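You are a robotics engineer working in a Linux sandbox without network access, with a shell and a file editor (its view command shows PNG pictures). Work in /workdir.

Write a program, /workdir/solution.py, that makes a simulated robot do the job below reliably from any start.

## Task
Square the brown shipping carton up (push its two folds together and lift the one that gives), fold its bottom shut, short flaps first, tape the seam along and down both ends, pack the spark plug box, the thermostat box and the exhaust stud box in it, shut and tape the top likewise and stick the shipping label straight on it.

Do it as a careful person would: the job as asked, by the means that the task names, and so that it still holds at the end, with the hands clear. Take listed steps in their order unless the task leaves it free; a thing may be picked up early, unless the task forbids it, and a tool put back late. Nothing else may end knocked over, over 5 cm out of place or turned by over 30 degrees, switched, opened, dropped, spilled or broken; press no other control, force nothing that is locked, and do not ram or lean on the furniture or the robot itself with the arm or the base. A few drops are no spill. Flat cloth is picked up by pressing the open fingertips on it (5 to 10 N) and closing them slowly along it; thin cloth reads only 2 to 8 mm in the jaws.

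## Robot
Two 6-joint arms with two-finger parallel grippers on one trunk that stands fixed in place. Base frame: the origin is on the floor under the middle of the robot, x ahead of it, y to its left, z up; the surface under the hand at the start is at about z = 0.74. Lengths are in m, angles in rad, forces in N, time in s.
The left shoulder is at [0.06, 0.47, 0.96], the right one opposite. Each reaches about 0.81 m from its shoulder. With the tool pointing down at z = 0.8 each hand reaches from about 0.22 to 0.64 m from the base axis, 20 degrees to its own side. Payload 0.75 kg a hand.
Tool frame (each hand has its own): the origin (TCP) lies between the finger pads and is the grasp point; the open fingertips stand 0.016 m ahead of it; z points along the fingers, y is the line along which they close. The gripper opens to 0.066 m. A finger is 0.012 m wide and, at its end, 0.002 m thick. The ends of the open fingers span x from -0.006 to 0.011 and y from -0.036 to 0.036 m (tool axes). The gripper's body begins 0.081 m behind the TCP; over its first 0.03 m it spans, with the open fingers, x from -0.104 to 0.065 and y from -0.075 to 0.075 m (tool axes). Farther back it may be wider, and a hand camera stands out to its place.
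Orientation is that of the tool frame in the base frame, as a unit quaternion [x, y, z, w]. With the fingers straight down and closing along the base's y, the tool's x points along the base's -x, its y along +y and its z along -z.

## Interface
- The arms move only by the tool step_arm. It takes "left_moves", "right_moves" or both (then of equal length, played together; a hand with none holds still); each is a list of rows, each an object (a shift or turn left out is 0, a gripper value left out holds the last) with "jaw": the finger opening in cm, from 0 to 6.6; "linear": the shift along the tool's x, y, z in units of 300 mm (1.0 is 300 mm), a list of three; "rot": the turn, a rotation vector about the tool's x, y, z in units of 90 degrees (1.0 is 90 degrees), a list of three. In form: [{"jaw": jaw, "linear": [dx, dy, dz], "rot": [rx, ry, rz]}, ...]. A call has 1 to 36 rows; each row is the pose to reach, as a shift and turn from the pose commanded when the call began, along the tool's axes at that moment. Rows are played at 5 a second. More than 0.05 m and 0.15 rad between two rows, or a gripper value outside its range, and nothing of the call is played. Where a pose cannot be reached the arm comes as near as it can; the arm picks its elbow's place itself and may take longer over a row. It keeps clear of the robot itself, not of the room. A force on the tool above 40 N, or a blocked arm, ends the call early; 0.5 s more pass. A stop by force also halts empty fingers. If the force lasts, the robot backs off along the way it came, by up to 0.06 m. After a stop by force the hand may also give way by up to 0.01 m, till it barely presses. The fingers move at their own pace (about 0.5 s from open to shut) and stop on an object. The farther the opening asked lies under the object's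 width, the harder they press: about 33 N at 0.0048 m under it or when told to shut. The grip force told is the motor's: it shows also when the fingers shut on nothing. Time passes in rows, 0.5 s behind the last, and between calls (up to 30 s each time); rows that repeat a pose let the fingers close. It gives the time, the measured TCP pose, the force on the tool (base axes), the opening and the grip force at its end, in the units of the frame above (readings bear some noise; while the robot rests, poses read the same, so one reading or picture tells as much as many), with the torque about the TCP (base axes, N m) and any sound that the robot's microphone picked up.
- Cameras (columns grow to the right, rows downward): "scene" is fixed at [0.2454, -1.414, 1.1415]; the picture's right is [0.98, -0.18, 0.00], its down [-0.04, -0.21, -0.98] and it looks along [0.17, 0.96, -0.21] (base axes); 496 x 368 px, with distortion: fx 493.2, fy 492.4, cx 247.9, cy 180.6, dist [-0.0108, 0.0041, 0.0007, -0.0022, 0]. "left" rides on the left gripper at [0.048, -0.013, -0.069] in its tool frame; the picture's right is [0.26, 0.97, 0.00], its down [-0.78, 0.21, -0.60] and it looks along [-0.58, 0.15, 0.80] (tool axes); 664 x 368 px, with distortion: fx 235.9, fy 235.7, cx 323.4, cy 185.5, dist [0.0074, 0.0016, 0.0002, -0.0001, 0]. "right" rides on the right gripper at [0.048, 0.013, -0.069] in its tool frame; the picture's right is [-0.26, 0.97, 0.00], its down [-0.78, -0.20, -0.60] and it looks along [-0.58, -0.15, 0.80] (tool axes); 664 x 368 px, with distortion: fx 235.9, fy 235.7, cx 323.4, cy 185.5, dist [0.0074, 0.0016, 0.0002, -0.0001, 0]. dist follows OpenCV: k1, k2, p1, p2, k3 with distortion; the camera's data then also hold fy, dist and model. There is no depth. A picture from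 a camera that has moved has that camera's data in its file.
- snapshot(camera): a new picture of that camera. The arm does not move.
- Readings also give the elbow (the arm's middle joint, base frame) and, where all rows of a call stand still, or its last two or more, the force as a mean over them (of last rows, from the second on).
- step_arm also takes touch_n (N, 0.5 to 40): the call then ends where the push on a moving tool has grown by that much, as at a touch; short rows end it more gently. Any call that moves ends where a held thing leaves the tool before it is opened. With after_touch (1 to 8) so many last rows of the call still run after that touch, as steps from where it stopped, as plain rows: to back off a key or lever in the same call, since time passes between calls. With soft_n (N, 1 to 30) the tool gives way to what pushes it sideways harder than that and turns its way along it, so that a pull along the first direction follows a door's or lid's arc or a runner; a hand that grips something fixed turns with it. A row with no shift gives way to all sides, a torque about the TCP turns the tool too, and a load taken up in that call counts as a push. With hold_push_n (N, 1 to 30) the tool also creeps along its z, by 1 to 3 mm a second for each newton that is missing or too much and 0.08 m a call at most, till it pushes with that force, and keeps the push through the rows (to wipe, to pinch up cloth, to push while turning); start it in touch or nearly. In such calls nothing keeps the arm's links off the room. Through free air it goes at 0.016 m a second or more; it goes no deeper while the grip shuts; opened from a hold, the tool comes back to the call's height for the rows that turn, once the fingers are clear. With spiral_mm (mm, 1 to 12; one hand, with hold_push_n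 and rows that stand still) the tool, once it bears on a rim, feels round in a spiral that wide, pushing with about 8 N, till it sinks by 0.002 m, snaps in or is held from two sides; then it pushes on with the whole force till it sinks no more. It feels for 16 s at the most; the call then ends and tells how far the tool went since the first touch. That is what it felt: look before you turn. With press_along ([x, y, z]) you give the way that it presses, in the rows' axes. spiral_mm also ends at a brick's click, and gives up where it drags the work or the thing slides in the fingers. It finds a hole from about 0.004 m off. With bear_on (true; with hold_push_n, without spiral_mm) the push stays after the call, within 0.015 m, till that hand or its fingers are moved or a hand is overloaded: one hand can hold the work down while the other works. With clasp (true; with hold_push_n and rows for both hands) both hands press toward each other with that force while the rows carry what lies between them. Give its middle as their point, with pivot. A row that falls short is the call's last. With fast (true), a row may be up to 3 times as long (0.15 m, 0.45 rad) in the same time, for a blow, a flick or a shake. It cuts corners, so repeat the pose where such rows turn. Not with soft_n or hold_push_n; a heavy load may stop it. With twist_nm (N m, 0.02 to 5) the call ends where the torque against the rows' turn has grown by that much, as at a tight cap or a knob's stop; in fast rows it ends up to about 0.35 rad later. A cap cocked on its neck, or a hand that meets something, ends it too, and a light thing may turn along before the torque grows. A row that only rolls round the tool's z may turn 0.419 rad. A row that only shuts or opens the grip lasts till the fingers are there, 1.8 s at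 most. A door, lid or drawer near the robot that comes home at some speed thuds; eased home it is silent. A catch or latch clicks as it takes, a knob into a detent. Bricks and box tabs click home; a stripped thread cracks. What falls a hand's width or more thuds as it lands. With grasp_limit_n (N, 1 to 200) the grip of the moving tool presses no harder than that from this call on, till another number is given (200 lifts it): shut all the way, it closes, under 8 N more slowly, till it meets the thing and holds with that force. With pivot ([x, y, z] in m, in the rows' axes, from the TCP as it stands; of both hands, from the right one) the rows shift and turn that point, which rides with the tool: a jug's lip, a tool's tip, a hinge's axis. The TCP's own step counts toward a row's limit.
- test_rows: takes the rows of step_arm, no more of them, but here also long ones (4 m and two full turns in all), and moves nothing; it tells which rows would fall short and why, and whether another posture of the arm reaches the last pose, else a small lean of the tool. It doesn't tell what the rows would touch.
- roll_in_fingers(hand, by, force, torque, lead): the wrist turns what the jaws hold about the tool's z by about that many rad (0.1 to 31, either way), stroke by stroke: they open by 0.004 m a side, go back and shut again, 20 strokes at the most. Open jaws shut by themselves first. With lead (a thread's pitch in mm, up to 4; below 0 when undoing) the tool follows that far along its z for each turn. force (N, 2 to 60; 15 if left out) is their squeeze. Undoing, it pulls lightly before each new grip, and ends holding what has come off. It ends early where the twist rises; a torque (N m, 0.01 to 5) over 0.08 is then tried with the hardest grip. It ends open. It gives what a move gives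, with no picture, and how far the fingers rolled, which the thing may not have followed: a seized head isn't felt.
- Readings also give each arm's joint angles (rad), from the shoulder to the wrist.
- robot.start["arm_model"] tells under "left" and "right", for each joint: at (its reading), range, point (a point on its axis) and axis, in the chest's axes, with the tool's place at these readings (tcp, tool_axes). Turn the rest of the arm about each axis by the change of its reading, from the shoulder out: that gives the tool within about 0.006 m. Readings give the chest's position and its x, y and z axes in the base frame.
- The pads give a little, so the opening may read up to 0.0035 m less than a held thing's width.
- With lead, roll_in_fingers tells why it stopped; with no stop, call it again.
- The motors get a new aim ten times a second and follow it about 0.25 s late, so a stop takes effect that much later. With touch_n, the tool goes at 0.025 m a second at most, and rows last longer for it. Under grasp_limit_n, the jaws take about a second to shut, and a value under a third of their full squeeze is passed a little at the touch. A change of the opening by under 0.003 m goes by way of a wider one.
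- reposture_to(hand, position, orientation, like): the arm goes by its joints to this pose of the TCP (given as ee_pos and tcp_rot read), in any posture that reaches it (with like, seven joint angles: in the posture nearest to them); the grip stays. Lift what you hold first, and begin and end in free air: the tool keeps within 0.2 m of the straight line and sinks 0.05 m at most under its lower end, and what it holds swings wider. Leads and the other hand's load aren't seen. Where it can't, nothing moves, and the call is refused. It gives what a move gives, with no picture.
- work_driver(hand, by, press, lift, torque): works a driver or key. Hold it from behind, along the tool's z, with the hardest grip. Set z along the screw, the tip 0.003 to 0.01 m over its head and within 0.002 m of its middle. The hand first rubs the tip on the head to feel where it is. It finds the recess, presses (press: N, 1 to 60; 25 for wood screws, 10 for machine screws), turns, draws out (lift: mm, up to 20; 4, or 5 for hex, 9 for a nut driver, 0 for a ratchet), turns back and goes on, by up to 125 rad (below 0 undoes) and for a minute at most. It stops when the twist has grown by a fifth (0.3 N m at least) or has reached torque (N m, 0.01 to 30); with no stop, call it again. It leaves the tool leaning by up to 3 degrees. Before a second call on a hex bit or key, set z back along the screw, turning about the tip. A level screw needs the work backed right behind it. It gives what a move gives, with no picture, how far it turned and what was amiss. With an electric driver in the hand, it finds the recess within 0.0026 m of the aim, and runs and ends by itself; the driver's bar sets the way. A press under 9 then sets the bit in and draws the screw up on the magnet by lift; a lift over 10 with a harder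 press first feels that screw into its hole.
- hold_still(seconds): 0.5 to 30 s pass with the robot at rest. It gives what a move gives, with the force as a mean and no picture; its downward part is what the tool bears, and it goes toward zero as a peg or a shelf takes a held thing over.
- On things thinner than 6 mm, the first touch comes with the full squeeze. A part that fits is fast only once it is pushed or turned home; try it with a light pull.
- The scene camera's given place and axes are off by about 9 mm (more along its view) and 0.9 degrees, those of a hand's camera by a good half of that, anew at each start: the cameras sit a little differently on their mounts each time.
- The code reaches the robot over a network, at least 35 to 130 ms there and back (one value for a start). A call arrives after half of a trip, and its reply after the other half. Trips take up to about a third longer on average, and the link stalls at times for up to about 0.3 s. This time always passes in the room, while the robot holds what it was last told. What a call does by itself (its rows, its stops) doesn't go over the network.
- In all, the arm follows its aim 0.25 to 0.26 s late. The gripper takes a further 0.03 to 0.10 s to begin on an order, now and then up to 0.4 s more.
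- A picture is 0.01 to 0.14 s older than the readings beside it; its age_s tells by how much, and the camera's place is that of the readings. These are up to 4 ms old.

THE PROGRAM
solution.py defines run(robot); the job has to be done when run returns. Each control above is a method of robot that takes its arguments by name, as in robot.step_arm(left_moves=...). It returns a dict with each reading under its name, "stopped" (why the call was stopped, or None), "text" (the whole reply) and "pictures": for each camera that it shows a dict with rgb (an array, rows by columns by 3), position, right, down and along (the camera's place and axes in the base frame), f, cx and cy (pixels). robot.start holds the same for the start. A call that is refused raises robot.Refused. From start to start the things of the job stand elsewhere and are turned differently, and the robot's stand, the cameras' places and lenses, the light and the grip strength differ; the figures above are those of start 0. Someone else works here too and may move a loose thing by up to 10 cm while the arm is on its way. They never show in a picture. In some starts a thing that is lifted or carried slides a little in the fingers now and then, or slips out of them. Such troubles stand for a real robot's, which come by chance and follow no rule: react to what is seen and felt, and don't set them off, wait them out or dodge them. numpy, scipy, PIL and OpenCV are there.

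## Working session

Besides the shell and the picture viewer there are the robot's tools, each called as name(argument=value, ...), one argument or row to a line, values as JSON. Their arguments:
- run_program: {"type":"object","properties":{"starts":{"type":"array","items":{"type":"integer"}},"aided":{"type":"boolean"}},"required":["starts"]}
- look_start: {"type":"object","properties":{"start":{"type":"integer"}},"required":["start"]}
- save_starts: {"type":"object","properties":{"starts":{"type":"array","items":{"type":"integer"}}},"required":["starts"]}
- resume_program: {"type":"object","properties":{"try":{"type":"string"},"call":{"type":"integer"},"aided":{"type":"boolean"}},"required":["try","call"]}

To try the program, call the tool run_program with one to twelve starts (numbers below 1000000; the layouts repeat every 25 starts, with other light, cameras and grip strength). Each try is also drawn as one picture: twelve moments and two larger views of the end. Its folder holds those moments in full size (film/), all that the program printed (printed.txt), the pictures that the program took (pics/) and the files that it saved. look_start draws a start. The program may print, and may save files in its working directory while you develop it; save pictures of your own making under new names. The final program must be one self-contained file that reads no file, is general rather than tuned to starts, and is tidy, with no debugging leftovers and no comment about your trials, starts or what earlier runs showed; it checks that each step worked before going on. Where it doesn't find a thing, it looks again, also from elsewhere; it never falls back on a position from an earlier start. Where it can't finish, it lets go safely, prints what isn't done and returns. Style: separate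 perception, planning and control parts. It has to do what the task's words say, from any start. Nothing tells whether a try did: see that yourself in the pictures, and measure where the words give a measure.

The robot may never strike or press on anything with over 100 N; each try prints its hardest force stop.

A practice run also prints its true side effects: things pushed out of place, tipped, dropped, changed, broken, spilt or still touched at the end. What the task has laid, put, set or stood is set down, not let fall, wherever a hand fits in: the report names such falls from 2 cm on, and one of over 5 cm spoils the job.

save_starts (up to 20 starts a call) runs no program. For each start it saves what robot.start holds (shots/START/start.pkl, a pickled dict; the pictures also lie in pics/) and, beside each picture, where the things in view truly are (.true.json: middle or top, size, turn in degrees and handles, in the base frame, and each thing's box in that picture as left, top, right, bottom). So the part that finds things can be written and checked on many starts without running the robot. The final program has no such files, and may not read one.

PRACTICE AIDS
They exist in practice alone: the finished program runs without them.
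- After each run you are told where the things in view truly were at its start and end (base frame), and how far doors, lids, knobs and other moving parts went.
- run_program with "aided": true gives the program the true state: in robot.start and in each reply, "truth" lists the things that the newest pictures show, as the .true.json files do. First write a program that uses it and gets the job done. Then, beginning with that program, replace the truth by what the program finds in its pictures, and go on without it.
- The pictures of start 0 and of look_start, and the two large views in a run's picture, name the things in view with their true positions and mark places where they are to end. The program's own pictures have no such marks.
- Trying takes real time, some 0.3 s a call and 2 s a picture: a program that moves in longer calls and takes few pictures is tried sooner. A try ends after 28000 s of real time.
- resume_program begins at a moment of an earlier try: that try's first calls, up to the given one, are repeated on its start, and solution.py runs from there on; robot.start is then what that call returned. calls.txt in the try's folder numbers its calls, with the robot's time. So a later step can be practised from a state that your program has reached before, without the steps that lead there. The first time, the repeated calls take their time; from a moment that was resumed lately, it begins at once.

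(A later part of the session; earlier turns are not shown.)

```bash
cd /workdir; cat src/a_head.py src/b_kin.py; cat dev/harness.py
```

```text
"""Erect, tape, pack, close and label a shipping carton with two arms.

Parts: geometry and kinematics, perception, planning, control, and the job's steps.
Lengths are in metres and angles in radians, in the robot's base frame.
"""
import re
from contextlib import suppress
from functools import cached_property, lru_cache, partial
from itertools import islice, pairwise, product

import cv2
import numpy as np
from scipy.ndimage import binary_fill_holes, map_coordinates
from scipy.optimize import least_squares
from scipy.sparse.csgraph import dijkstra
from scipy.spatial.transform import Rotation

# =============================================================================
# Geometry
# =============================================================================

DEG = np.pi / 180
EX, EY, EZ = np.eye(3)
TABLE = 0.74

# The carton: inside length and width, board, the creases' distance from its middle, flaps.
LENGTH, WIDTH, BOARD = 0.22, 0.15, 0.0035
LONG_CREASE, SHORT_CREASE, FLAP, SLOT = 0.0507, 0.0468, 0.0763, 0.003


def vec(*values):
    return np.array(values, float)


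def unit(v):
    v = np.asarray(v, float)
    return v / np.linalg.norm(v)


def wrap(angle, period=2 * np.pi):
    return (angle + period / 2) % period - period / 2


def rot_x(a):
    c, s = np.cos(a), np.sin(a)
    return np.array([[1, 0, 0], [0, c, -s], [0, s, c]])


def rot_y(a):
    c, s = np.cos(a), np.sin(a)
    return np.array([[c, 0, s], [0, 1, 0], [-s, 0, c]])


def rot_z(a):
    c, s = np.cos(a), np.sin(a)
    return np.array([[c, -s, 0], [s, c, 0], [0, 0, 1]])


def rot(vector):
    return cv2.Rodrigues(np.array(vector, float))[0]


def rot_vector(matrix):
    return Rotation.from_matrix(matrix).as_rotvec()


def axes(z, x=None, y=None):
    """The frame with this z whose x (or y) is nearest to the one given."""
    z = unit(z)
    y = unit(np.cross(z, np.cross(y, z) if x is None else x))
    return np.column_stack([np.cross(y, z), y, z])


def heading(v):
    return np.arctan2(v[1], v[0])


def direction(azimuth, dip=0.0):
    return vec(np.cos(azimuth) * np.cos(dip), np.sin(azimuth) * np.cos(dip), -np.sin(dip))


class Pose:
    """A rigid placement; calling it maps local points to the outer frame."""

    def __init__(self, p=(0, 0, 0), R=None):
        self.p = np.array(p, float)
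        self.R = np.eye(3) if R is None else R

    def __call__(self, points):
        return np.asarray(points, float) @ self.R.T + self.p

    def __matmul__(self, other):
        return Pose(self(other.p), self.R @ other.R)

    def __add__(self, shift):
        return Pose(self.p + shift, self.R)

    def __sub__(self, shift):
        return Pose(self.p - shift, self.R)

    def inverse(self):
        return Pose(-self.p @ self.R, self.R.T)

    def local(self, points):
        return (np.asarray(points, float) - self.p) @ self.R

    def toward(self, other, share):
        turn = rot_vector(self.R.T @ other.R)
        return Pose(self.p + share * (other.p - self.p), self.R @ rot(share * turn))

    def gap(self, other):
        cosine = (np.trace(self.R.T @ other.R) - 1) / 2
        return np.linalg.norm(other.p - self.p), np.arccos(np.clip(cosine, -1, 1))

    @property
    def yaw(self):
        return heading(self.R[:, 0])


def on_table(x, y, yaw, height=0.0):
    return Pose((x, y, TABLE + height), rot_z(yaw))


def stride(a, b):
    shift, turn = a.gap(b)
    return max(shift, turn * TURN_RADIUS)


def polyline(poses):
    marks = np.cumsum([0] + [stride(a, b) + 1e-9 for a, b in zip(poses, poses[1:])])

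    def path(share):
        at = np.interp(share * marks[-1], marks, np.arange(len(poses)))
        k = min(int(at), len(poses) - 2)
        return poses[k].toward(poses[k + 1], at - k)
    return path


def span(function, start, end):
    """The path along which a function's argument goes from start to end."""
    return lambda share: function(start + share * (end - start))


class Failure(Exception):
    """A step of the job could not be done."""


# =============================================================================
# Kinematics
# =============================================================================

UPPER_ARM, FOREARM, HAND = vec(0.0596, 0, 0.3), 0.3, 0.2
JOINT_MARGIN = 0.13
FINGERTIP = vec(0.003, 0, 0.016)
JAW_OPEN = 0.066
CAMERA_MOUNT = {"left": Pose((0.048, -0.013, -0.0695), rot((-0.5439, -0.418, 1.264))),
                "right": Pose((0.048, 0.013, -0.0703), rot((-0.448, -0.5821, 1.7595)))}


def six(values):
    """The robot lists seven joints, of which the third is fixed."""
    return np.delete(np.array(values, float), 2, axis=0)


class Chain:
    """One arm's geometry, with the errors of its six joint readings, of its camera's mount and of its foot."""

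    def __init__(self, name, start):
        model = start["arm_model"][name]
        self.name = name
        self.side = 1.0 if name == "left" else -1.0
        self.mirror = np.diag([1.0, -self.side, 1.0])
        self.shoulder = np.round(np.add(model["point"][1], start["chest position"]), 3)
        self.low, self.high = (six(model["range"]) + [JOINT_MARGIN, -JOINT_MARGIN]).T
        self.errors = np.zeros(15)
        self.white = None

    def links(self, q):
        """Elbow, wrist and tool pose at these joint angles."""
        R = rot_z(q[0]) @ rot_y(q[1])
        elbow = R @ UPPER_ARM
        R = R @ rot_y(q[2] - np.pi / 2)
        wrist = elbow + R[:, 0] * FOREARM
        R = R @ rot_x(q[3]) @ rot_y(q[4]) @ rot_x(q[5]) @ rot_y(np.pi / 2)
        m, s = self.mirror, self.shoulder + self.errors[12:]
        return m @ elbow + s, m @ wrist + s, Pose(m @ (wrist + R[:, 2] * HAND) + s, m @ R @ m)

    def tool(self, q):
        return self.links(q)[2]

    def solve(self, pose, bend=1):
        """Joint angles for a tool pose with the wrist bent this way (1 or -1), or None."""
        R = self.mirror @ pose.R @ self.mirror
        w = self.mirror @ (pose.p - self.shoulder - self.errors[12:]) - R[:, 2] * HAND
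        out, upper = np.hypot(w[0], w[1]), np.linalg.norm(UPPER_ARM)
        span = np.hypot(out, w[2])
        if not 0.1 < span < upper + FOREARM - 0.004:
            return None
        rise = np.arctan2(w[2], out) + np.arccos((upper**2 + span**2 - FOREARM**2) / (2 * upper * span))
        dip = np.arctan2(upper * np.sin(rise) - w[2], out - upper * np.cos(rise))
        lean = np.arctan2(UPPER_ARM[2], UPPER_ARM[0]) - rise
        W = (rot_z(heading(w)) @ rot_y(dip)).T @ R @ rot_y(-np.pi / 2)
        q = vec(heading(w), lean, dip + np.pi / 2 - lean, np.arctan2(bend * W[1, 0], -bend * W[2, 0]),
                bend * np.arccos(np.clip(W[0, 0], -1, 1)), np.arctan2(bend * W[0, 1], bend * W[0, 2]))
        return q if (q > self.low).all() and (q < self.high).all() else None

    def stretched_by(self, pose):
        """Whether the elbow is so straight at this tool pose that its friction reads like a collision."""
        return np.linalg.norm(pose(-HAND * EZ) - self.shoulder) > 0.575

    def ease(self, poses, bend):
        """How far the arm stays from a stretched elbow, a straight wrist and its limits on a way through poses."""
        way = [self.solve(pose, bend) for pose in poses]
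        if len(poses) > 1 and all(q is not None for q in way):
            way += [self.solve(a.toward(b, 0.5), bend) for a, b in zip(poses, poses[1:])]
            way[::2], way[1::2] = way[:len(poses)], way[len(poses):]
        if any(q is None for q in way) or np.abs(np.diff(way, axis=0)).max(initial=0) > 1.3:
            return -np.inf
        way = np.array(way)
        spare = np.minimum(way - self.low, self.high - way)
        spare[:, 3::2] *= np.minimum(1, np.abs(way[:, 4:5]))  # the straighter the wrist, the faster its two rolls turn
        return min(way[:, 2].min() - 55 * DEG, np.abs(way[:, 4]).min() - 8 * DEG, spare.min())

    def best_bend(self, poses, present=1):
        """The ease of a way through poses, and the wrist's bend that gives it."""
        kept, other = self.ease(poses, present), self.ease(poses, -present)
        return (kept, present) if kept > min(other, 8 * DEG) - 3 * DEG else (other, -present)

    def mount(self, errors=None):
        e = self.errors if errors is None else errors
        nominal = CAMERA_MOUNT[self.name]
        return Pose(nominal.p + e[6:9], rot(e[9:12]) @ nominal.R)

    def camera(self, reading, errors=None):
        e = self.errors if errors is None else errors
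        return self.tool(reading + e[:6]) @ self.mount(e) + (e - self.errors)[12:]


# ---- development harness ----
import pickle, os, builtins, traceback, sys, time, types
np.set_printoptions(precision=4, suppress=True, linewidth=220)
_out = open('out.txt', 'a')
class Spy:
    def __init__(s, robot):
        s._r = robot; s.start = robot.start; s.Refused = robot.Refused; s.n = 0; s.log = []; s.last = robot.start; s.T = {}; s.t = robot.start.get('time_s', 0)
        s.upd(robot.start)
    def upd(s, r):
        for x in r.get('truth', []): s.T[x['name'].replace('brown shipping ', '').replace('carton ', '')] = dict(x, n=s.n)
    def __getattr__(s, name):
        def call(**k):
            r = getattr(s._r, name)(**k); s.n += 1; s.upd(r)
            if 'time_s' in r: s.last = r; s.t = r['time_s']
            for key, v in r.items():
                if (key not in s.start or key == 'heard') and key not in ('taken', 'stops so far', 'truth') and 'allow a turn' not in key and 'mean' not in key: note('!!', key, str(v)[:110]) if str(v).replace('rip','').strip(', ') else 0
            e = dict(n=s.n, kind=name, r=r, state={k: v for k, v in s.last.items() if k not in ('truth', 'pictures', 'text')}, args=k)
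            if JOB: e['aim'] = {a.name: a.joints for a in JOB.arms}; e['errors'] = {a.name: a.chain.errors.copy() for a in JOB.arms}; e['white'] = {a.name: a.chain.white for a in JOB.arms}
            s.log.append(e)
            return r
        return call
JOB = SPY = None
import re
def note(*a): builtins.print('[%d %.0fs]' % (SPY.n, SPY.t), re.sub(r'(?<=\S) +', ' ', re.sub(r'array|np.float64|\.(?=[ \],])|(?<=\[) +', '', ' '.join(map(str, a)))), file=_out, flush=True)
def where(): return '<'.join('%s:%d'%(f.name,f.lineno) for f in traceback.extract_tb(sys.exc_info()[2])[:0:-1])
def scene(): JOB.pilot.play(); SPY.snapshot(camera='scene')
def _mm(v): return ','.join('%d'%round(x*1e3) for x in v)
def _dg(v): return ','.join('%d'%round(x/DEG) for x in np.ravel(v))
def _fresh(k): return k in SPY.T and SPY.T[k]['n']==SPY.n
def _perr(P,Q,per=2*np.pi): return 'None' if P is None else _mm((P.p-Q.p)[:2])+',%.1f'%(wrap(P.yaw-Q.yaw,per)/DEG)
def _pl(P): return '(%s %s)'%(_mm(P.p),_dg(P.yaw))
def _tgun(): g=SPY.T['red tape gun'];return on_table(*g['centre'][:2],g['yaw']*DEG,.029)@Pose((.1425,-.053,0))
def _hgun(P):
    g=SPY.T['red tape gun'];c,h=np.array(g['centre']),np.array(g['handles'][0]);a=P.R@unit((.0934,.017,0));b=unit(c-h)
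    RR=rot(np.cross(a,b))@P.R;return Pose((c+h)/2-RR@vec(-.1425-.0467,.053-.0085,0),RR)
def _TK():
    K=upright(true_carton());K.old='' if any(v['n']==SPY.n and 'now' in v for v in SPY.T.values()) else 'OLD';return K
def _ks(K): return '%s%s t%s sk%s fl %s'%(K.old,_pl(K.pose),_dg(np.arccos(np.clip(K.pose.R[2,2],-1,1))),_dg(K.skew),_dg(K.flaps[0]))
def probe(kind,*a):
    if not SPY.T: return note(kind,*[x if not isinstance(x,Pose) else _pl(x) for x in a if not isinstance(x,(Manoeuvre,Block))],_pl(JOB.world.carton.pose),*([_dg(JOB.world.carton.flaps[0])] if kind=='carton' else [_mm(a[0].top.local((JOB.right.pose@a[0].grip.inverse()).p)),_mm(JOB.right.force@a[0].top.R/1e3)] if kind=='roller' else ['%s lag %s F %s'%(x.name[0],_mm(x.lag),_mm(x.force/1e3)) for x in JOB.arms] if kind=='state' else []))
    try: _probe(kind,*a)
    except Exception as e: note(kind,'probe?',repr(e)[:60])
def _probe(kind,*a):
    J=JOB;W=J.world;T=SPY.T
    if kind=='survey':
        t=T['label feeder'];K=_TK()
        note('survey flat',_pl(K.pose),_perr(W.carton.pose,K.pose),'gun',_perr(W.gun,_tgun()),'feeder',_perr(W.feeder,on_table(*t['centre'][:2],(t['yaw']+90)*DEG)),*[_perr(W.goods[n].pose,true_box(n).pose,np.pi) for n in GOODS],'st',*map(_pl,(J.squaring_station,J.folding_station,J.taping_station)))
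    elif kind=='flat': K=_TK();note('flat',_ks(K),'err',_perr(W.carton.pose,K.pose))
    elif kind=='carton': K=_TK();C=W.carton;note('carton',_ks(K),'err',_perr(C.pose,K.pose),'sk',_dg(C.skew-K.skew),'fl',_dg(C.flaps[0]-K.flaps[0]),'mm %.3f'%a[0])
    elif kind in GOODS:
        b=a[0] if a else W.goods[kind];t=true_box(kind);note(kind[:5],'' if _fresh(kind) else 'OLD',_pl(t.pose),'tilt',T[kind]['tilt'],'err',_perr(b and b.pose,t.pose,np.pi),*(['in',_mm(_TK().pose.local(t.pose.p))] if a[1:] else []))
    elif kind=='gun': note('gun err',_perr(W.gun,_tgun()))
    elif kind=='held gun': G=_hgun(a[1]);note('held gun','' if _fresh('red tape gun') else 'OLD','true',_mm(a[1].local(G.p)),'seen',a[0] and _mm(a[1].local(a[0].p)))
    elif kind=='roller':
        p=a[0];K=_TK();P=J.right.pose@p.twisted(np.sign(a[1][3])*J.pried).inverse();G=_hgun(P);S=K.top
        note('roll',_mm(np.array(a[1])/1e3),K.old,'K',_mm(p.top.local(S.p)),'' if _fresh('red tape gun') else 'OLD','true',_mm(S.local(G.p)),'read',_mm(p.top.local(P.p)),'lean',_dg(np.arcsin((G.R[:,0]@S.R)[:2])),'F',_mm(J.right.force@S.R/1e3),'w%.1f'%(J.right.opening*1e3),SPY.log[-1]['r'].get('heard') or '')
    elif kind=='label':
        t=T['shipping label'];P=Pose(t['centre'],rot_z((t['yaw']+90)*DEG));note('label',_pl(P),'tilt',t['tilt'],'err',_perr(a[0],P,np.pi),*(['on carton',_mm(_TK().top.local(P.p)),_dg(wrap(P.yaw-_TK().pose.yaw,np.pi))] if a[1:] else []))
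    elif kind=='state': note(*a,_ks(_TK()),*['%s lag %s F %s'%(x.name[0],_mm(x.lag),_mm(x.force/1e3)) for x in J.arms])
    else: note(kind,*a)
class _P(pickle.Pickler):
    def persistent_id(s, o):
        if o is SPY: return 'spy'
        if isinstance(o, (type, types.FunctionType)) and globals().get(o.__name__) is o and o.__module__ == Pose.__module__: return 'g:' + o.__name__
class _U(pickle.Unpickler):
    def persistent_load(s, i): return SPY if i == 'spy' else globals()[i[2:]]
def checkpoint(name):
    JOB.pilot.play()
    if SPY.log and SPY.log[-1]['kind'] == 'snapshot': SPY.hold_still(seconds=0.5)
    with open('ck_%s.pkl' % name, 'wb') as f: _P(f).dump((JOB, SPY.n, SPY.T))
    note('CHECKPOINT', name, SPY.t)
def run(robot):
    global JOB, SPY
    SPY = Spy(robot); first = 0
    if robot.start.get('time_s', 1) > 0:
        d, first = min(((abs(t - robot.start['time_s']), d, k) for d, k, t in RESUME))[1:]
        JOB, SPY.n, SPY.T = _U(open('/workdir/runs/%s/ck_%s.pkl' % (d, first), 'rb')).load(); first += 1
        J=Job(types.SimpleNamespace(start=pickle.load(open('/workdir/shots/0/start.pkl','rb'))))
        for a,b in((JOB,J),(JOB.pilot,J.pilot),(JOB.lookout,J.lookout),(JOB.world,J.world),*zip(JOB.arms,J.arms)):[vars(a).setdefault(k,v) for k,v in vars(b).items()]
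    else: JOB = Job(SPY)
    try:
        for k, (what, step) in list(enumerate(JOB.steps()))[first:LAST + 1]:
            t = time.process_time(); JOB.insist(step)
            note('DONE', what, 'cpu', round(time.process_time() - t), time.strftime('%T')); checkpoint(k)
        if LAST>=14: JOB.leave()
        builtins.print('ok', LAST)
    except Exception:
        note('Traceback', where(), repr(sys.exc_info()[1])); builtins.print(k, repr(sys.exc_info()[1])[:90])
        for c in ('scene', 'left', 'right'): SPY.snapshot(camera=c)
    finally:
        pickle.dump(SPY.log, open('log.pkl', 'wb'))
```

```bash
cd /workdir; cat src/p_job.py src/q_run.py
```

```text
# =============================================================================
# The job
# =============================================================================

STAYS_OPEN = 50 * DEG
CREASING_TIME = 6.0
FULL_TAIL, LEAST_TAIL = 0.051, 0.033
# A picture that shows something quite unexpected can also make a fit break down.
TROUBLES = (Failure, ArithmeticError, LookupError, ValueError, cv2.error)


class Job:
    """The steps of the job. Each looks before it acts and checks its result, so that it can be tried again."""

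    def __init__(self, robot):
        self.world = World()
        self.pilot = Pilot(robot, self.world)
        self.lookout = Lookout(self.pilot, self.world)
        self.left, self.right = self.arms = self.pilot.arms
        self.squaring_station = self.folding_station = self.taping_station = None
        self.grasp = self.gun_home = self.labelling = None
        self.manoeuvres = []
        self.squeeze = 0.022
        self.jammed = self.gun_is_out = False

    def steps(self):
        closing = [("fold the short flaps", self.fold_short_flaps), ("fold the long flaps", self.fold_long_flaps),
                   ("tape the seam", self.tape_seam)]
        return [("look over the table", self.lay_out), ("square the carton up", self.square_up),
                ("stand the carton up", self.stand_up), *((f"{what} of the bottom", step) for what, step in closing),
                ("turn the carton over", self.turn_over), ("spread the top flaps", self.splay),
                *((f"pack the {name}", partial(self.pack, name)) for name in PACKING),
                *((f"{what} of the top", step) for what, step in closing), ("stick the label on", self.stick_label)]

    def insist(self, step, tries=5):
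        for left in reversed(range(tries)):
            try:
                self.put_back()
                return step()
            except TROUBLES as trouble:
                note("TROUBLE", repr(trouble)[:90], where())
                self.withdraw()
                if not left:
                    raise

    def withdraw(self):
        """Draw the hands away from whatever they were doing."""
        self.pilot.halt()
        self.lookout.in_doubt = True
        for arm in self.arms:
            with suppress(Failure):
                self.pilot.retreat([arm], 0.04, 0.03)

    def put_back(self):
        """Return a box or the tape gun that a failed try has left in a hand or out of its place."""
        if self.world.carried and self.grasp.arm.held_width:
            self.set_down(self.grasp.arm, self.grasp.pose, HOVER, JAW_OPEN)
        self.world.carried = None
        if self.gun_is_out:
            self.return_gun()

    def leave(self):
        """Set down what the hands still hold and take them clear."""
        for chore in (self.put_back, self.put_back, partial(self.pilot.begin, {})):
            try:
                chore()
            except TROUBLES:
                self.withdraw()

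    # ---- making room

    def lay_out(self):
        self.lookout.survey()
        world, arms, self.gun_home = self.world, self.arms, self.world.gun
        self.taping_station, taping = plan_taping_station(arms, world.table, world.furniture)
        self.folding_station, folding = plan_folding_station(arms, world.table, world.fixtures, self.taping_station)
        self.squaring_station, squaring = plan_squaring_station(arms, world.table, world.fixtures, self.folding_station)
        self.manoeuvres = taping + folding + squaring
        probe("survey")

    def clear_table(self, manoeuvres):
        """Put aside the boxes that are in the way of these manoeuvres."""
        for _ in range(8):
            plan = plan_clearing(self.arms, self.world, manoeuvres, self.folding_station)
            if not plan:
                return
            name, grasp, place = plan
            grasp = grasp.adapted(self.lookout.goods(name))
            if grasp:
                self.take(name, grasp)
                self.set_down(grasp.arm, place.pose @ grasp.hold, HOVER, JAW_OPEN)
                self.world.goods[name] = place
                probe(name)
        raise Failure("the boxes do not stay out of the way")

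    def take(self, name, grasp):
        pilot, arm = self.pilot, grasp.arm
        pilot.begin({arm: [grasp.pose + HOVER * EZ, grasp.pose]}, jaws={arm: JAW_OPEN}, within=0.003)
        seen = find_goods(name, [pilot.look(arm)], self.world.table)
        probe(name, seen)
        if seen and not grasp.adapted(seen):
            self.world.goods[name] = seen
            raise Failure(f"the {name} has been moved")
        pilot.travel({arm: grasp.pose}, SLOW, within=0.002)
        pilot.seize(arm, name, grasp.box.size[0], 0.007, JAW_OPEN)
        self.grasp, self.world.carried = grasp, name
        arm.load = Block(grasp.hold.inverse(), grasp.box.size + 0.01).spheres
        pilot.move({arm: grasp.pose + HOVER * EZ})

    def set_down(self, arm, pose, height, jaw):
        """Lower a box from this height until it rests on something, and let it go."""
        pilot = self.pilot
        pilot.go({arm: [pose + height * EZ, pose]}, within=0.003)
        pilot.travel({arm: pose + 0.045 * EZ}, BRISK, within=0.002)
        for above in (0.022, 0):
            pilot.move({arm: pose + above * EZ}, SLOW)
            if arm.lag[2] < -0.01:
                pilot.move({arm: arm.aim - (arm.lag[2] + 0.003) * EZ}, SLOW)
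                break
        pilot.grip(arm, jaw)
        self.world.carried = None
        pilot.move({arm: [arm.aim @ Pose(-0.025 * EZ), pose + height * EZ]})

    # ---- erecting the carton

    def place_flat_carton(self):
        """Slide the flat carton to where both hands can work on it; gives its pose."""
        world, pilot, flat = self.world, self.pilot, self.lookout.calibration.carton
        for _ in range(7):
            self.clear_table(self.manoeuvres + list(slidings(self.arms, world, flat, self.squaring_station)))
            flat = self.lookout.flat_carton(flat)
            shift, turn = flat.gap(self.squaring_station)
            if shift < 0.02 and turn < 5 * DEG:
                return flat
            plan = plan_sliding(self.arms, world, flat, self.squaring_station)
            pilot.begin(plan.ways, jaws=plan.jaws)
            self.lookout.confirm_carton(next(iter(plan.ways)))
            if isinstance(plan, Shifting):
                self.bear(plan, 0.008, [(1, SLOW)], rises=(0.002, 0.004))
                pilot.retreat(self.arms, 0.0, 0.05)
            else:
                arm, way = plan.arm, plan.ways[plan.arm]
                rise = (pilot.touch_table({arm: way[1]})[0] + 0.003) * EZ
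                pilot.queue({arm: way[1] + rise}, SLOW)
                pilot.queue({arm: plan.push(0) + rise}, SLOW)
                pilot.move({arm: lambda share: plan.push(share) + rise}, SLOW)
                pilot.move({arm: [plan.push(1, 0.015) + rise, way[-1]]})
            flat = plan.goal
        raise Failure("the flat carton does not slide into place")

    def square_up(self):
        carton = self.lookout.known_carton() if self.lookout.foreseen else self.world.carton
        if carton.skew < STAYS_OPEN:
            carton = self.open_carton(self.place_flat_carton() if carton.skew < 10 * DEG else flat_under(carton))
        if carton.skew < STAYS_OPEN:
            raise Failure("the carton has not stayed open")

    def open_carton(self, flat):
        """Push the folds together, lift the one that gives and bend the carton past square; gives the carton."""
        pilot, (left, right) = self.pilot, self.arms
        plan = Squaring(self.arms, flat)
        pilot.begin(plan.ways, jaws=plan.jaws)
        self.lookout.confirm_carton(left)
        self.lookout.foreseen = [opened_up := Squaring.result(flat)]
        left_height, right_height = pilot.touch_table({left: plan.stop(0.011, 0), right: plan.push(0.014, 0)})
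        pilot.queue({left: plan.stop(0.001, left_height)}, CREEP)
        pilot.move({left: plan.stop(0.001, left_height - 0.002)}, CREEP)
        pilot.travel({right: plan.push(0.008, right_height + 0.008)}, CREEP, within=0.001)
        pilot.move({right: plan.push(-0.011, right_height + 0.009)}, CREEP)
        met = flat.local(right.pose(plan.LIFTING_TIP))[0] - FLAT_HALF
        probe("state", "met", round(met, 4), round(left_height, 4), round(right_height, 4))
        felt = Squaring(self.arms, flat @ Pose((met, 0, right_height)))
        self.squeeze += 0.003
        pilot.move({right: felt.push(-self.squeeze, 0.019)}, CREEP / 2)
        probe("state", "squeezed")
        for start, end in pairwise(vec(6, 20, 45, 75, 94) * DEG):
            pilot.move({left: plan.stop(0.001, left_height + 0.002 * min(1.5, end) - 0.001, end),
                        right: span(partial(felt.lift, squeeze=self.squeeze), start, end)}, SLOW)
            probe("state", "lift")
        pilot.queue({right: span(lambda lean: felt.lift(94 * DEG, lean=lean), 0, 31 * DEG)}, SLOW)
        pilot.move({right: felt.bend(0)}, CREEP)
        pilot.queue({left: plan.ways[left][-1]})
        for stage in range(5):
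            pilot.move({right: span(felt.bend, stage, stage + 1)}, SLOW)
            probe("state", "bend")
        pilot.retreat([right], 0.0, 0.06)
        return self.lookout.carton(opened_up)

    def stand_up(self):
        pilot, carton = self.pilot, self.lookout.known_carton()
        if carton.upright:
            return
        plan = plan_standing(self.arms, self.world.things, carton, self.folding_station)
        arm, way = plan.arm, plan.ways[plan.arm]
        pilot.begin(plan.ways, jaws=plan.jaws)
        self.lookout.confirm_carton(arm)
        pilot.travel({arm: way[1]}, SLOW, within=0.002)
        pilot.queue({arm: plan.hold(0)}, SLOW, jaws={arm: 0.012})
        pilot.seize(arm, "flap", BOARD, 0.0025, plan.jaws[arm])
        probe("state", "pinched", arm.name, arm.opening)
        self.lookout.foreseen = plan.cartons[-1:]
        try:
            pilot.move({arm: plan.hold})
            pilot.move({arm: plan.hold(1) - (plan.LIFT + 0.001) * EZ}, CREEP)
            probe("state", "stood")
        finally:
            pilot.grip(arm, 0.04)
        pilot.move({arm: way[-1]})
        if not self.lookout.carton(plan.cartons[-1]).upright:
            raise Failure("the carton does not stand")

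    # ---- moving it between the hands

    def bear(self, plan, squeeze, legs, rises=()):
        """Clasp the carton, take it through the plan's stages, each leg at its speed, and let go.
        Fingertips that start on the table first rise off it, where they would jam."""
        gap, start = self.pilot.clasp(plan, squeeze), 0
        rises = {arm: (rise - min(0, arm.lag[2])) * EZ for arm, rise in zip(self.arms, rises)}

        def pose(arm, stage):
            return plan.clasp(arm, stage, gap) + rises.get(arm, 0)
        probe("state", "clasped", round(gap, 4))
        self.pilot.queue({arm: pose(arm, 0) for arm in rises}, CREEP)
        for end, speed in legs:
            self.pilot.move({arm: span(partial(pose, arm), start, end) for arm in self.arms}, speed)
            probe("state", "borne")
            start = end
        self.pilot.move({arm: plan.ways[arm][-1] + rises.get(arm, 0) for arm in self.arms}, SLOW)

    def bring_to(self, station, within=0.02, work=None):
        """Carry the upright carton to a station, unless it is there or the work can be done where it is; gives the carton."""
        for _ in range(3):
            carton = self.lookout.known_carton()
            shift, turn = station_of(carton).gap(station)
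            if max(shift, 0.2 * turn) < within or work and work(self.arms, carton).merit(self.world.things) > 0.3:
                return carton
            plan = plan_carrying(self.arms, self.world.things, carton, station)
            self.pilot.begin(plan.ways, jaws=plan.jaws)
            self.lookout.confirm_carton(self.left)
            self.bear(plan, 0.01, [(1, SLOW)])
            self.lookout.carton(plan.cartons[-1].resting())
        raise Failure("the carton does not follow the hands")

    def turn_over(self):
        if self.lookout.known_carton().flaps[1].min() > SHUT_FLAP:
            return
        plan = plan_turning(self.arms, self.world.things, self.bring_to(self.taping_station, 0.03), self.folding_station)
        self.pilot.begin(plan.ways, jaws=plan.jaws)
        self.lookout.confirm_carton(self.left)
        self.lookout.foreseen = [turned := plan.cartons[-1].turned_over().resting()]
        self.bear(plan, 0.016, [(1, SLOW), (5, BRISK), (6, CREEP)])
        if self.lookout.carton(turned).flaps[1].min() < SHUT_FLAP:
            raise Failure("the carton has not turned over")

    # ---- flaps

    def swing_flaps(self, plan, start, end, rounds=0):
        paths = {arm: span(partial(plan.push, arm), start, end) for arm in self.arms}
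        self.pilot.press(paths, rounds) if rounds else self.pilot.move(paths, SLOW)
        probe("state", "swing", round(end / DEG))

    def reach_flaps(self, plan):
        self.pilot.begin(plan.ways, jaws=plan.jaws)
        self.lookout.confirm_carton(self.left)
        self.pilot.travel({arm: way[1] for arm, way in plan.ways.items()}, BRISK, within=0.002)
        self.pilot.queue({arm: plan.push(arm, plan.start) for arm in self.arms}, SLOW)

    def fold_short_flaps(self):
        carton = self.bring_to(self.folding_station, 0.03, ShortFolding)
        plan = ShortFolding(self.arms, carton)
        self.reach_flaps(plan)
        self.swing_flaps(plan, 0, np.pi / 2, 2)
        self.swing_flaps(plan, np.pi / 2, plan.OVERBEND, 2)
        self.pilot.pause(CREASING_TIME)
        self.swing_flaps(plan, plan.OVERBEND, 70 * DEG)
        self.pilot.retreat(self.arms, 0.06, 0.0)
        squared = Carton(carton.pose, np.pi / 2, carton.flaps)
        if self.lookout.carton(squared.folded(np.pi / 2, carton.flaps[0, 0])).flaps[0, 1::2].min() < 45 * DEG:
            raise Failure("a short flap has sprung open")

    def fold_long_flaps(self):
        """They jam on a short flap that has sprung up a little; the next try then folds the short ones again."""
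        if self.jammed and self.lookout.known_carton().flaps[0, ::2].max() < 20 * DEG:
            self.fold_short_flaps()
        carton = self.bring_to(self.folding_station, 0.03)
        plan = LongFolding(self.arms, carton)
        self.reach_flaps(plan)
        self.swing_flaps(plan, plan.start, 0)
        self.jammed = True
        self.swing_flaps(plan, 0, 100 * DEG)
        self.jammed = False
        self.pilot.pause(CREASING_TIME)
        self.swing_flaps(plan, 100 * DEG, 40 * DEG)
        self.pilot.retreat(self.arms, 0.0, 0.04)
        if self.lookout.carton(carton.folded(np.pi / 2, 48 * DEG)).flaps[0].min() < 30 * DEG:
            raise Failure("a long flap has sprung open")

    def splay(self):
        carton = self.bring_to(self.folding_station)
        plan = Splaying(self.arms, carton)
        self.reach_flaps(plan)
        self.swing_flaps(plan, 0, plan.OVERBEND, 1)
        self.swing_flaps(plan, plan.OVERBEND, -30 * DEG)
        self.pilot.retreat(self.arms, 0.0, 0.05)
        if self.lookout.carton(carton.folded(0, plan.REST)).flaps[0, ::2].max() > -35 * DEG:
            raise Failure("a long flap has not stayed out")

    # ---- packing

    def pack(self, name):
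        world, lookout = self.world, self.lookout
        if not (lookout.in_doubt and lookout.packed(name)):
            self.put_in(name, self.bring_to(self.folding_station, 0.035))
            if not lookout.packed(name):
                raise Failure(f"the {name} is not in the carton")
        probe(name, None, "packed")
        del world.goods[name]

    def put_in(self, name, carton):
        box = self.lookout.goods(name)
        plan = plan_packing(self.arms[:1], box, name, carton, self.world.obstacles(box))
        if not plan:
            self.clear_table(self.manoeuvres)
            raise Failure(f"the {name} could not be packed from where it was")
        grasp, pose = plan
        self.take(name, grasp)
        self.pilot.go({grasp.arm: [pose + 0.16 * EZ, pose]})
        self.lookout.confirm_carton(grasp.arm)
        self.set_down(grasp.arm, pose, 0.16, box.size[0] + 0.008)

    # ---- taping

    def tape_seam(self):
        """A strip that leaves a gap or runs only part of the way down an end gets another laid over it."""
        if not (self.lookout.in_doubt and self.lookout.taped(FULL_TAIL)):
            self.lay_strip()
            if not self.lookout.taped(FULL_TAIL):
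                self.lay_strip()
                if not self.lookout.taped(LEAST_TAIL):
                    raise Failure("the tape does not cover the seam and both ends")

    def lay_strip(self):
        plan = Taping(self.arms, self.bring_to(self.taping_station, 0.015))
        gun = self.lookout.gun()
        self.take_gun(gun, plan.postures[self.right][1])
        if gun_offset(gun, self.gun_home) > 0.04:  # somebody has given it a new place
            self.gun_home = gun
        self.pilot.go({self.right: plan.ways[self.right]}, BRISK, within=0.002)
        plan = Taping(self.arms, self.world.carton, self.lookout.gun_in_hand(plan))
        self.hold_flaps(plan)
        self.anchor_tape(plan)
        self.lay_tape(plan)
        self.cut_tape(plan, self.lay_tail(plan))
        self.return_gun()

    def take_gun(self, gun, bend=None):
        pilot, arm, way = self.pilot, self.right, Taping.taking(gun)
        self.gun_is_out = True
        pilot.go({arm: way}, jaws={arm: 0.044}, bend=bend)
        if not gun_lies_at(pilot.look(arm), gun):
            raise Failure("the tape gun has been moved")
        pilot.travel({arm: way[1]}, SLOW, within=0.001)
        pilot.seize(arm, "tape gun's handle", 0.022, 0.004, 0.044)
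        arm.load, self.world.gun = GUN.at(Taping.GRIP.inverse()), None
        pilot.move({arm: way[1] + 0.06 * EZ}, SLOW)

    def return_gun(self):
        world, arm = self.world, self.right
        for _ in range(4):
            if arm.held_width:
                self.set_gun_down()
            gun = self.lookout.gun()
            if gun_offset(gun, self.gun_home) < 0.032:
                self.gun_is_out = False
                return
            obstacles = world.furniture + world.carton.panels()
            if gun.R[2, 2] > 0 and room(arm, Taping.taking(gun), obstacles, 0.044) > 0.007:
                self.take_gun(gun)
            else:
                self.right_gun(plan_righting(arm, obstacles, gun, self.gun_home))
        raise Failure("the tape gun is not back in its place")

    def right_gun(self, plan):
        pilot, arm = self.pilot, self.right
        way, laying = plan.ways[arm], plan.laying.ways[arm]
        pilot.begin(plan.ways, jaws=plan.jaws, bend=plan.postures[arm][1])
        pilot.travel({arm: way[1]}, SLOW, within=0.002)
        pilot.seize(arm, "tape gun's handle", 0.026, 0.008, plan.jaws[arm])
        try:
            pilot.move({arm: way[2:]}, SLOW)
            arm.load, self.world.gun = plan.load, None
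            pilot.go({arm: laying}, SLOW, within=0.002, bend=arm.bend)
            pilot.move({arm: laying[1:]}, SLOW)
            self.world.gun = self.gun_home
        finally:
            pilot.grip(arm, plan.jaws[arm])
        pilot.retreat([arm], 0.05, 0.0)

    def set_gun_down(self):
        pilot, arm, pose = self.pilot, self.right, self.gun_home @ Taping.GRIP
        pilot.begin({arm: [pose + 0.07 * EZ, pose]}, BRISK, bend=arm.bend)
        pilot.move({arm: pose + 0.04 * EZ}, SLOW)
        with suppress(Blocked):
            pilot.move({arm: pose + 0.001 * EZ}, CREEP / 2, touch_n=15)
        probe("state", "gun down", (arm.pose.p - pose.p).round(3))
        pilot.grip(arm, 0.044)
        self.world.gun = self.gun_home
        pilot.move({arm: arm.aim @ Pose(-0.05 * EZ)}, SLOW)

    def hold_flaps(self, plan):
        pilot, arm = self.pilot, self.left
        pilot.go({arm: plan.ways[arm]}, within=0.002)
        self.lookout.confirm_carton(arm)
        pilot.move({arm: plan.hold_flaps(0)}, SLOW)
        pilot.grip(arm, 0.04)
        pilot.move({arm: plan.hold_flaps(plan.FIRMLY)}, CREEP)
        probe("state", "holding")
        self.world.carton = self.world.carton.folded(np.pi / 2, np.pi / 2)

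    def anchor_tape(self, plan):
        """Roll the tape's end onto the carton; once it sticks, the tape is heard to rip off its roll."""
        pilot, arm = self.pilot, self.right
        for rips in (2, 2, 1):
            pilot.travel({arm: plan.roller(*plan.READY)}, SLOW, within=0.002)
            plan.allow_for(plan.READY, self.lookout.roller(plan))
            pilot.travel({arm: [plan.roller(*plan.OFF_THE_WALL), plan.roller(*plan.START)]}, SLOW, within=0.002)
            twist = self.wind_up(plan, plan.PRESSED, -1)
            pilot.heard = ""
            self.roll(plan, [plan.UP], twist)
            if pilot.heard.count("rip") >= rips:
                self.roll(plan, [plan.PAST_THE_EDGE], twist)
                return
        raise Failure("the tape's end does not stick")

    def lay_tape(self, plan):
        """Roll the tape along the seam, steering by sight for as long as the left hand is ahead of the roller.
        Where the roller meets the top tells how far it is from the hand."""
        self.roll(plan, plan.ONTO_THE_TOP[:1])
        plan.allow_for(plan.ONTO_THE_TOP[0], self.lookout.roller(plan))
        height = self.roll(plan, plan.ONTO_THE_TOP[1:])
        plan.grip -= np.clip(height - plan.ON_THE_TOP, -8, 14) / 1000 * EX
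        for station in plan.TO_THE_MIDDLE:
            plan.aside -= 0.7 * self.lookout.roller(plan)
            self.roll(plan, [station])
        plan.aside -= 0.7 * self.lookout.roller(plan)
        self.steady_carton(plan)
        self.roll(plan, plan.TO_THE_EDGE)

    def lay_tail(self, plan):
        """Roll down the far end, and again a little aside if the tape was not heard to unroll; gives the hand's twist."""
        pilot, steered = self.pilot, plan.aside
        for doubt, aside in ((0, 0), (7, 9), (14, -9)):
            plan.aside = 0.4 * steered + aside
            pilot.heard = ""
            (x, z, lean), height = self.meet_far_wall(plan, doubt)
            twist = self.wind_up(plan, (x, z, lean), 1)
            if height > plan.LOW_ON_THE_WALL:
                pilot.heard = ""
            while height > 3 - plan.TAIL and z > -plan.TAIL:
                z -= min(20, height + plan.TAIL)
                height = self.roll(plan, [(x, z, lean)], twist)
            if "rip" in pilot.heard:
                break
        return twist

    def meet_far_wall(self, plan, doubt):
        """Take the roller round the far edge and press it on the wall below, the more widely and firmly the greater
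        the doubt, in mm. Gives the station that it was sent to and the height that it has."""
        round_the_edge = [plan.OFF_THE_FAR_WALL] * bool(doubt) + [(x - doubt, z, lean) for x, z, lean in plan.BEYOND_THE_EDGE]
        sag = round_the_edge[-1][1] - self.roll(plan, round_the_edge)
        x, z, lean = plan.ON_THE_FAR_WALL + vec(doubt / 2, 0.6 * sag, 0)
        off = x - 17 - 1.5 * doubt
        height = self.roll(plan, [(off, z, lean - 3), (x, z, lean)])
        if height > plan.ON_THE_EDGE:
            z -= 12
            height = self.roll(plan, [(off - 6, z + 12, lean - 3), (off - 6, z, lean - 3), (x, z, lean)])
        return (x, z, lean), height

    def wind_up(self, plan, station, way):
        """Twist the hand until the roller presses hard enough on a wall; gives the twist.
        The fingers resist more as they are pried apart, so a weak grip has to be pried farther."""
        needed, twist = np.interp(self.right.grip_force, (20, 24, 29), (14, 8, 1)), 5
        for _ in range(4):
            self.roll(plan, [station], way * twist)
            if self.pried > needed - 1.5:
                break
            twist = min(twist + needed - self.pried, 22)
        return way * twist

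    @property
    def pried(self):
        """By how many degrees the gun has turned between the fingers."""
        return 3800 * (self.right.opening - self.right.held_width)

    def steady_carton(self, plan):
        """Take the left hand out of the gun's way and press it on the carton's edge."""
        pilot, arm = self.pilot, self.left
        pilot.move({arm: plan.hold_flaps(0.02) @ Pose(-0.03 * EZ)})
        pilot.go(plan.steadying.ways, jaws=plan.steadying.jaws, within=0.002)
        pilot.queue({arm: plan.steady(0)}, SLOW)
        with suppress(Blocked):
            pilot.move({arm: plan.steady(plan.FIRMLY)}, CREEP)
        probe("state", "steady")

    def cut_tape(self, plan, twist):
        """Lean the gun back onto its blade until the tape is heard to snap, and take both hands off the carton."""
        pilot = self.pilot
        for stations in (plan.CUT, plan.CUT_HARDER) * 2:
            self.roll(plan, stations, twist)
            if pilot.heard.rfind("snap") > pilot.heard.rfind("rip"):
                break
        self.roll(plan, plan.AWAY[:1])
        pilot.move({self.right: plan.roller(*plan.AWAY[1])})
        pilot.move({self.left: plan.steady(0.03)})

    def roll(self, plan, stations, twist=0):
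        """Take the roller through stations, steering it back onto the seam; gives its height at the end, in mm.
        It carries on after a stop, since the tape ties the gun to the carton until it is cut."""
        arm, across = self.right, plan.top.R[:, 1]
        for station in stations:
            aside = 0.8 * np.clip(arm.lag @ across, -0.012, 0.012)
            with suppress(Blocked):
                self.pilot.move({arm: plan.within_reach(arm, *station, twist) + aside * across}, CREEP)
            if not arm.held_width:
                raise Failure("the tape gun has slipped out of the fingers")
            probe("roller", plan, (*station, twist))
        return 1000 * plan.top.local((arm.pose @ plan.twisted(np.sign(twist) * self.pried).inverse()).p)[2]

    # ---- the label

    def stick_label(self):
        plan = self.labelling or self.peel_label()
        if plan.holder.loaded:
            self.aim_label(plan)
            self.lay_label(plan)
        else:
            self.pilot.begin({plan.presser: plan.ways[plan.presser]}, jaws={plan.presser: plan.jaws[plan.presser]})
            self.dab(plan, plan.WHILE_HELD)
        self.dab(plan, plan.WHEN_FREE)
        self.pilot.move({plan.presser: [plan.press(plan.WHEN_FREE[-1], 0.02), plan.ways[plan.presser][0]]})
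        if abs(self.lookout.label_on_carton(plan).yaw) > 8 * DEG:
            print("The label is on, but not straight.")

    def peel_label(self):
        """Draw the label off the feeder; gives the plan for sticking it on."""
        self.lookout.known_carton()
        pilot, carton = self.pilot, self.bring_to(plan_labelling_station(self.arms, self.world))
        label = self.lookout.label_on_feeder()
        if not label:
            raise Failure("there is no label on the feeder")
        peeling, plan = plan_labelling(self.arms, carton, label)
        arm, way = peeling.arm, peeling.ways[peeling.arm]
        pilot.begin(peeling.ways, jaws=peeling.jaws, within=0.002)
        pilot.travel({arm: way[1]}, SLOW, within=0.001)
        pilot.grip(arm, 0.0)
        self.labelling, arm.load = plan, Block(plan.hold.inverse() @ Pose(-0.02 * EZ), LABEL.size + 0.04 * EZ).spheres
        pilot.move({arm: way[2:]}, CREEP)
        return plan

    def aim_label(self, plan):
        """Bring the label over its spot, and see how it sits in the fingers."""
        self.pilot.go(plan.ways, BRISK, jaws=plan.jaws, within=0.002)
        hold = self.lookout.label_in_hand(plan)
        if not hold:
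            if self.lookout.label_on_feeder():
                self.labelling = None
                self.pilot.grip(plan.holder, JAW_OPEN)
                raise Failure("the label has stayed on the feeder")
            self.pilot.go(plan.ways, BRISK, jaws=plan.jaws, within=0.002)
        self.lookout.confirm_carton(plan.presser)
        plan.hold = hold or plan.hold

    def lay_label(self, plan):
        """Lay the label down and press its free end on; then the holder slips out from under the other."""
        pilot, holder = self.pilot, plan.holder
        pilot.travel({holder: plan.lay(-0.02, 0.065)}, SLOW, within=0.002)
        pilot.move({holder: [plan.lay(-0.022, 0.045), plan.lay(-0.031, 0.025), plan.lay(-0.035, 0.008)]}, CREEP)
        probe("state", "laid")
        pilot.travel({plan.presser: plan.press(plan.WHILE_HELD[0], 0.015)}, within=0.002)
        self.dab(plan, plan.WHILE_HELD)
        holder.let_go()
        pilot.move({holder: plan.lay(-0.035, 0.012)}, CREEP, jaws={holder: 0.008})
        pilot.queue({holder: plan.lay(-0.07, 0.016)}, CREEP)
        pilot.move({holder: plan.lay(-0.13, 0.04)})

    def dab(self, plan, places):
        """Press the fingertips on the label at each place; a stroke would drag the light carton along."""
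        arm = plan.presser
        for x in places:
            self.pilot.queue({arm: [plan.press(plan.spot.local(arm.aim(FINGERTIP))[0], 0.008), plan.press(x, 0.008)]}, SLOW)
            self.pilot.move({arm: plan.press(x, -0.007)}, CREEP)
        probe("state", "dabbed")


def run(robot):
    job = Job(robot)
    steps = job.steps()
    try:
        while steps:
            job.insist(steps[0][1])
            del steps[0]
    except TROUBLES as trouble:
        print(f"Stopped, because {trouble}. Not done: {'; '.join(what for what, _ in steps)}.")
    job.leave()
```

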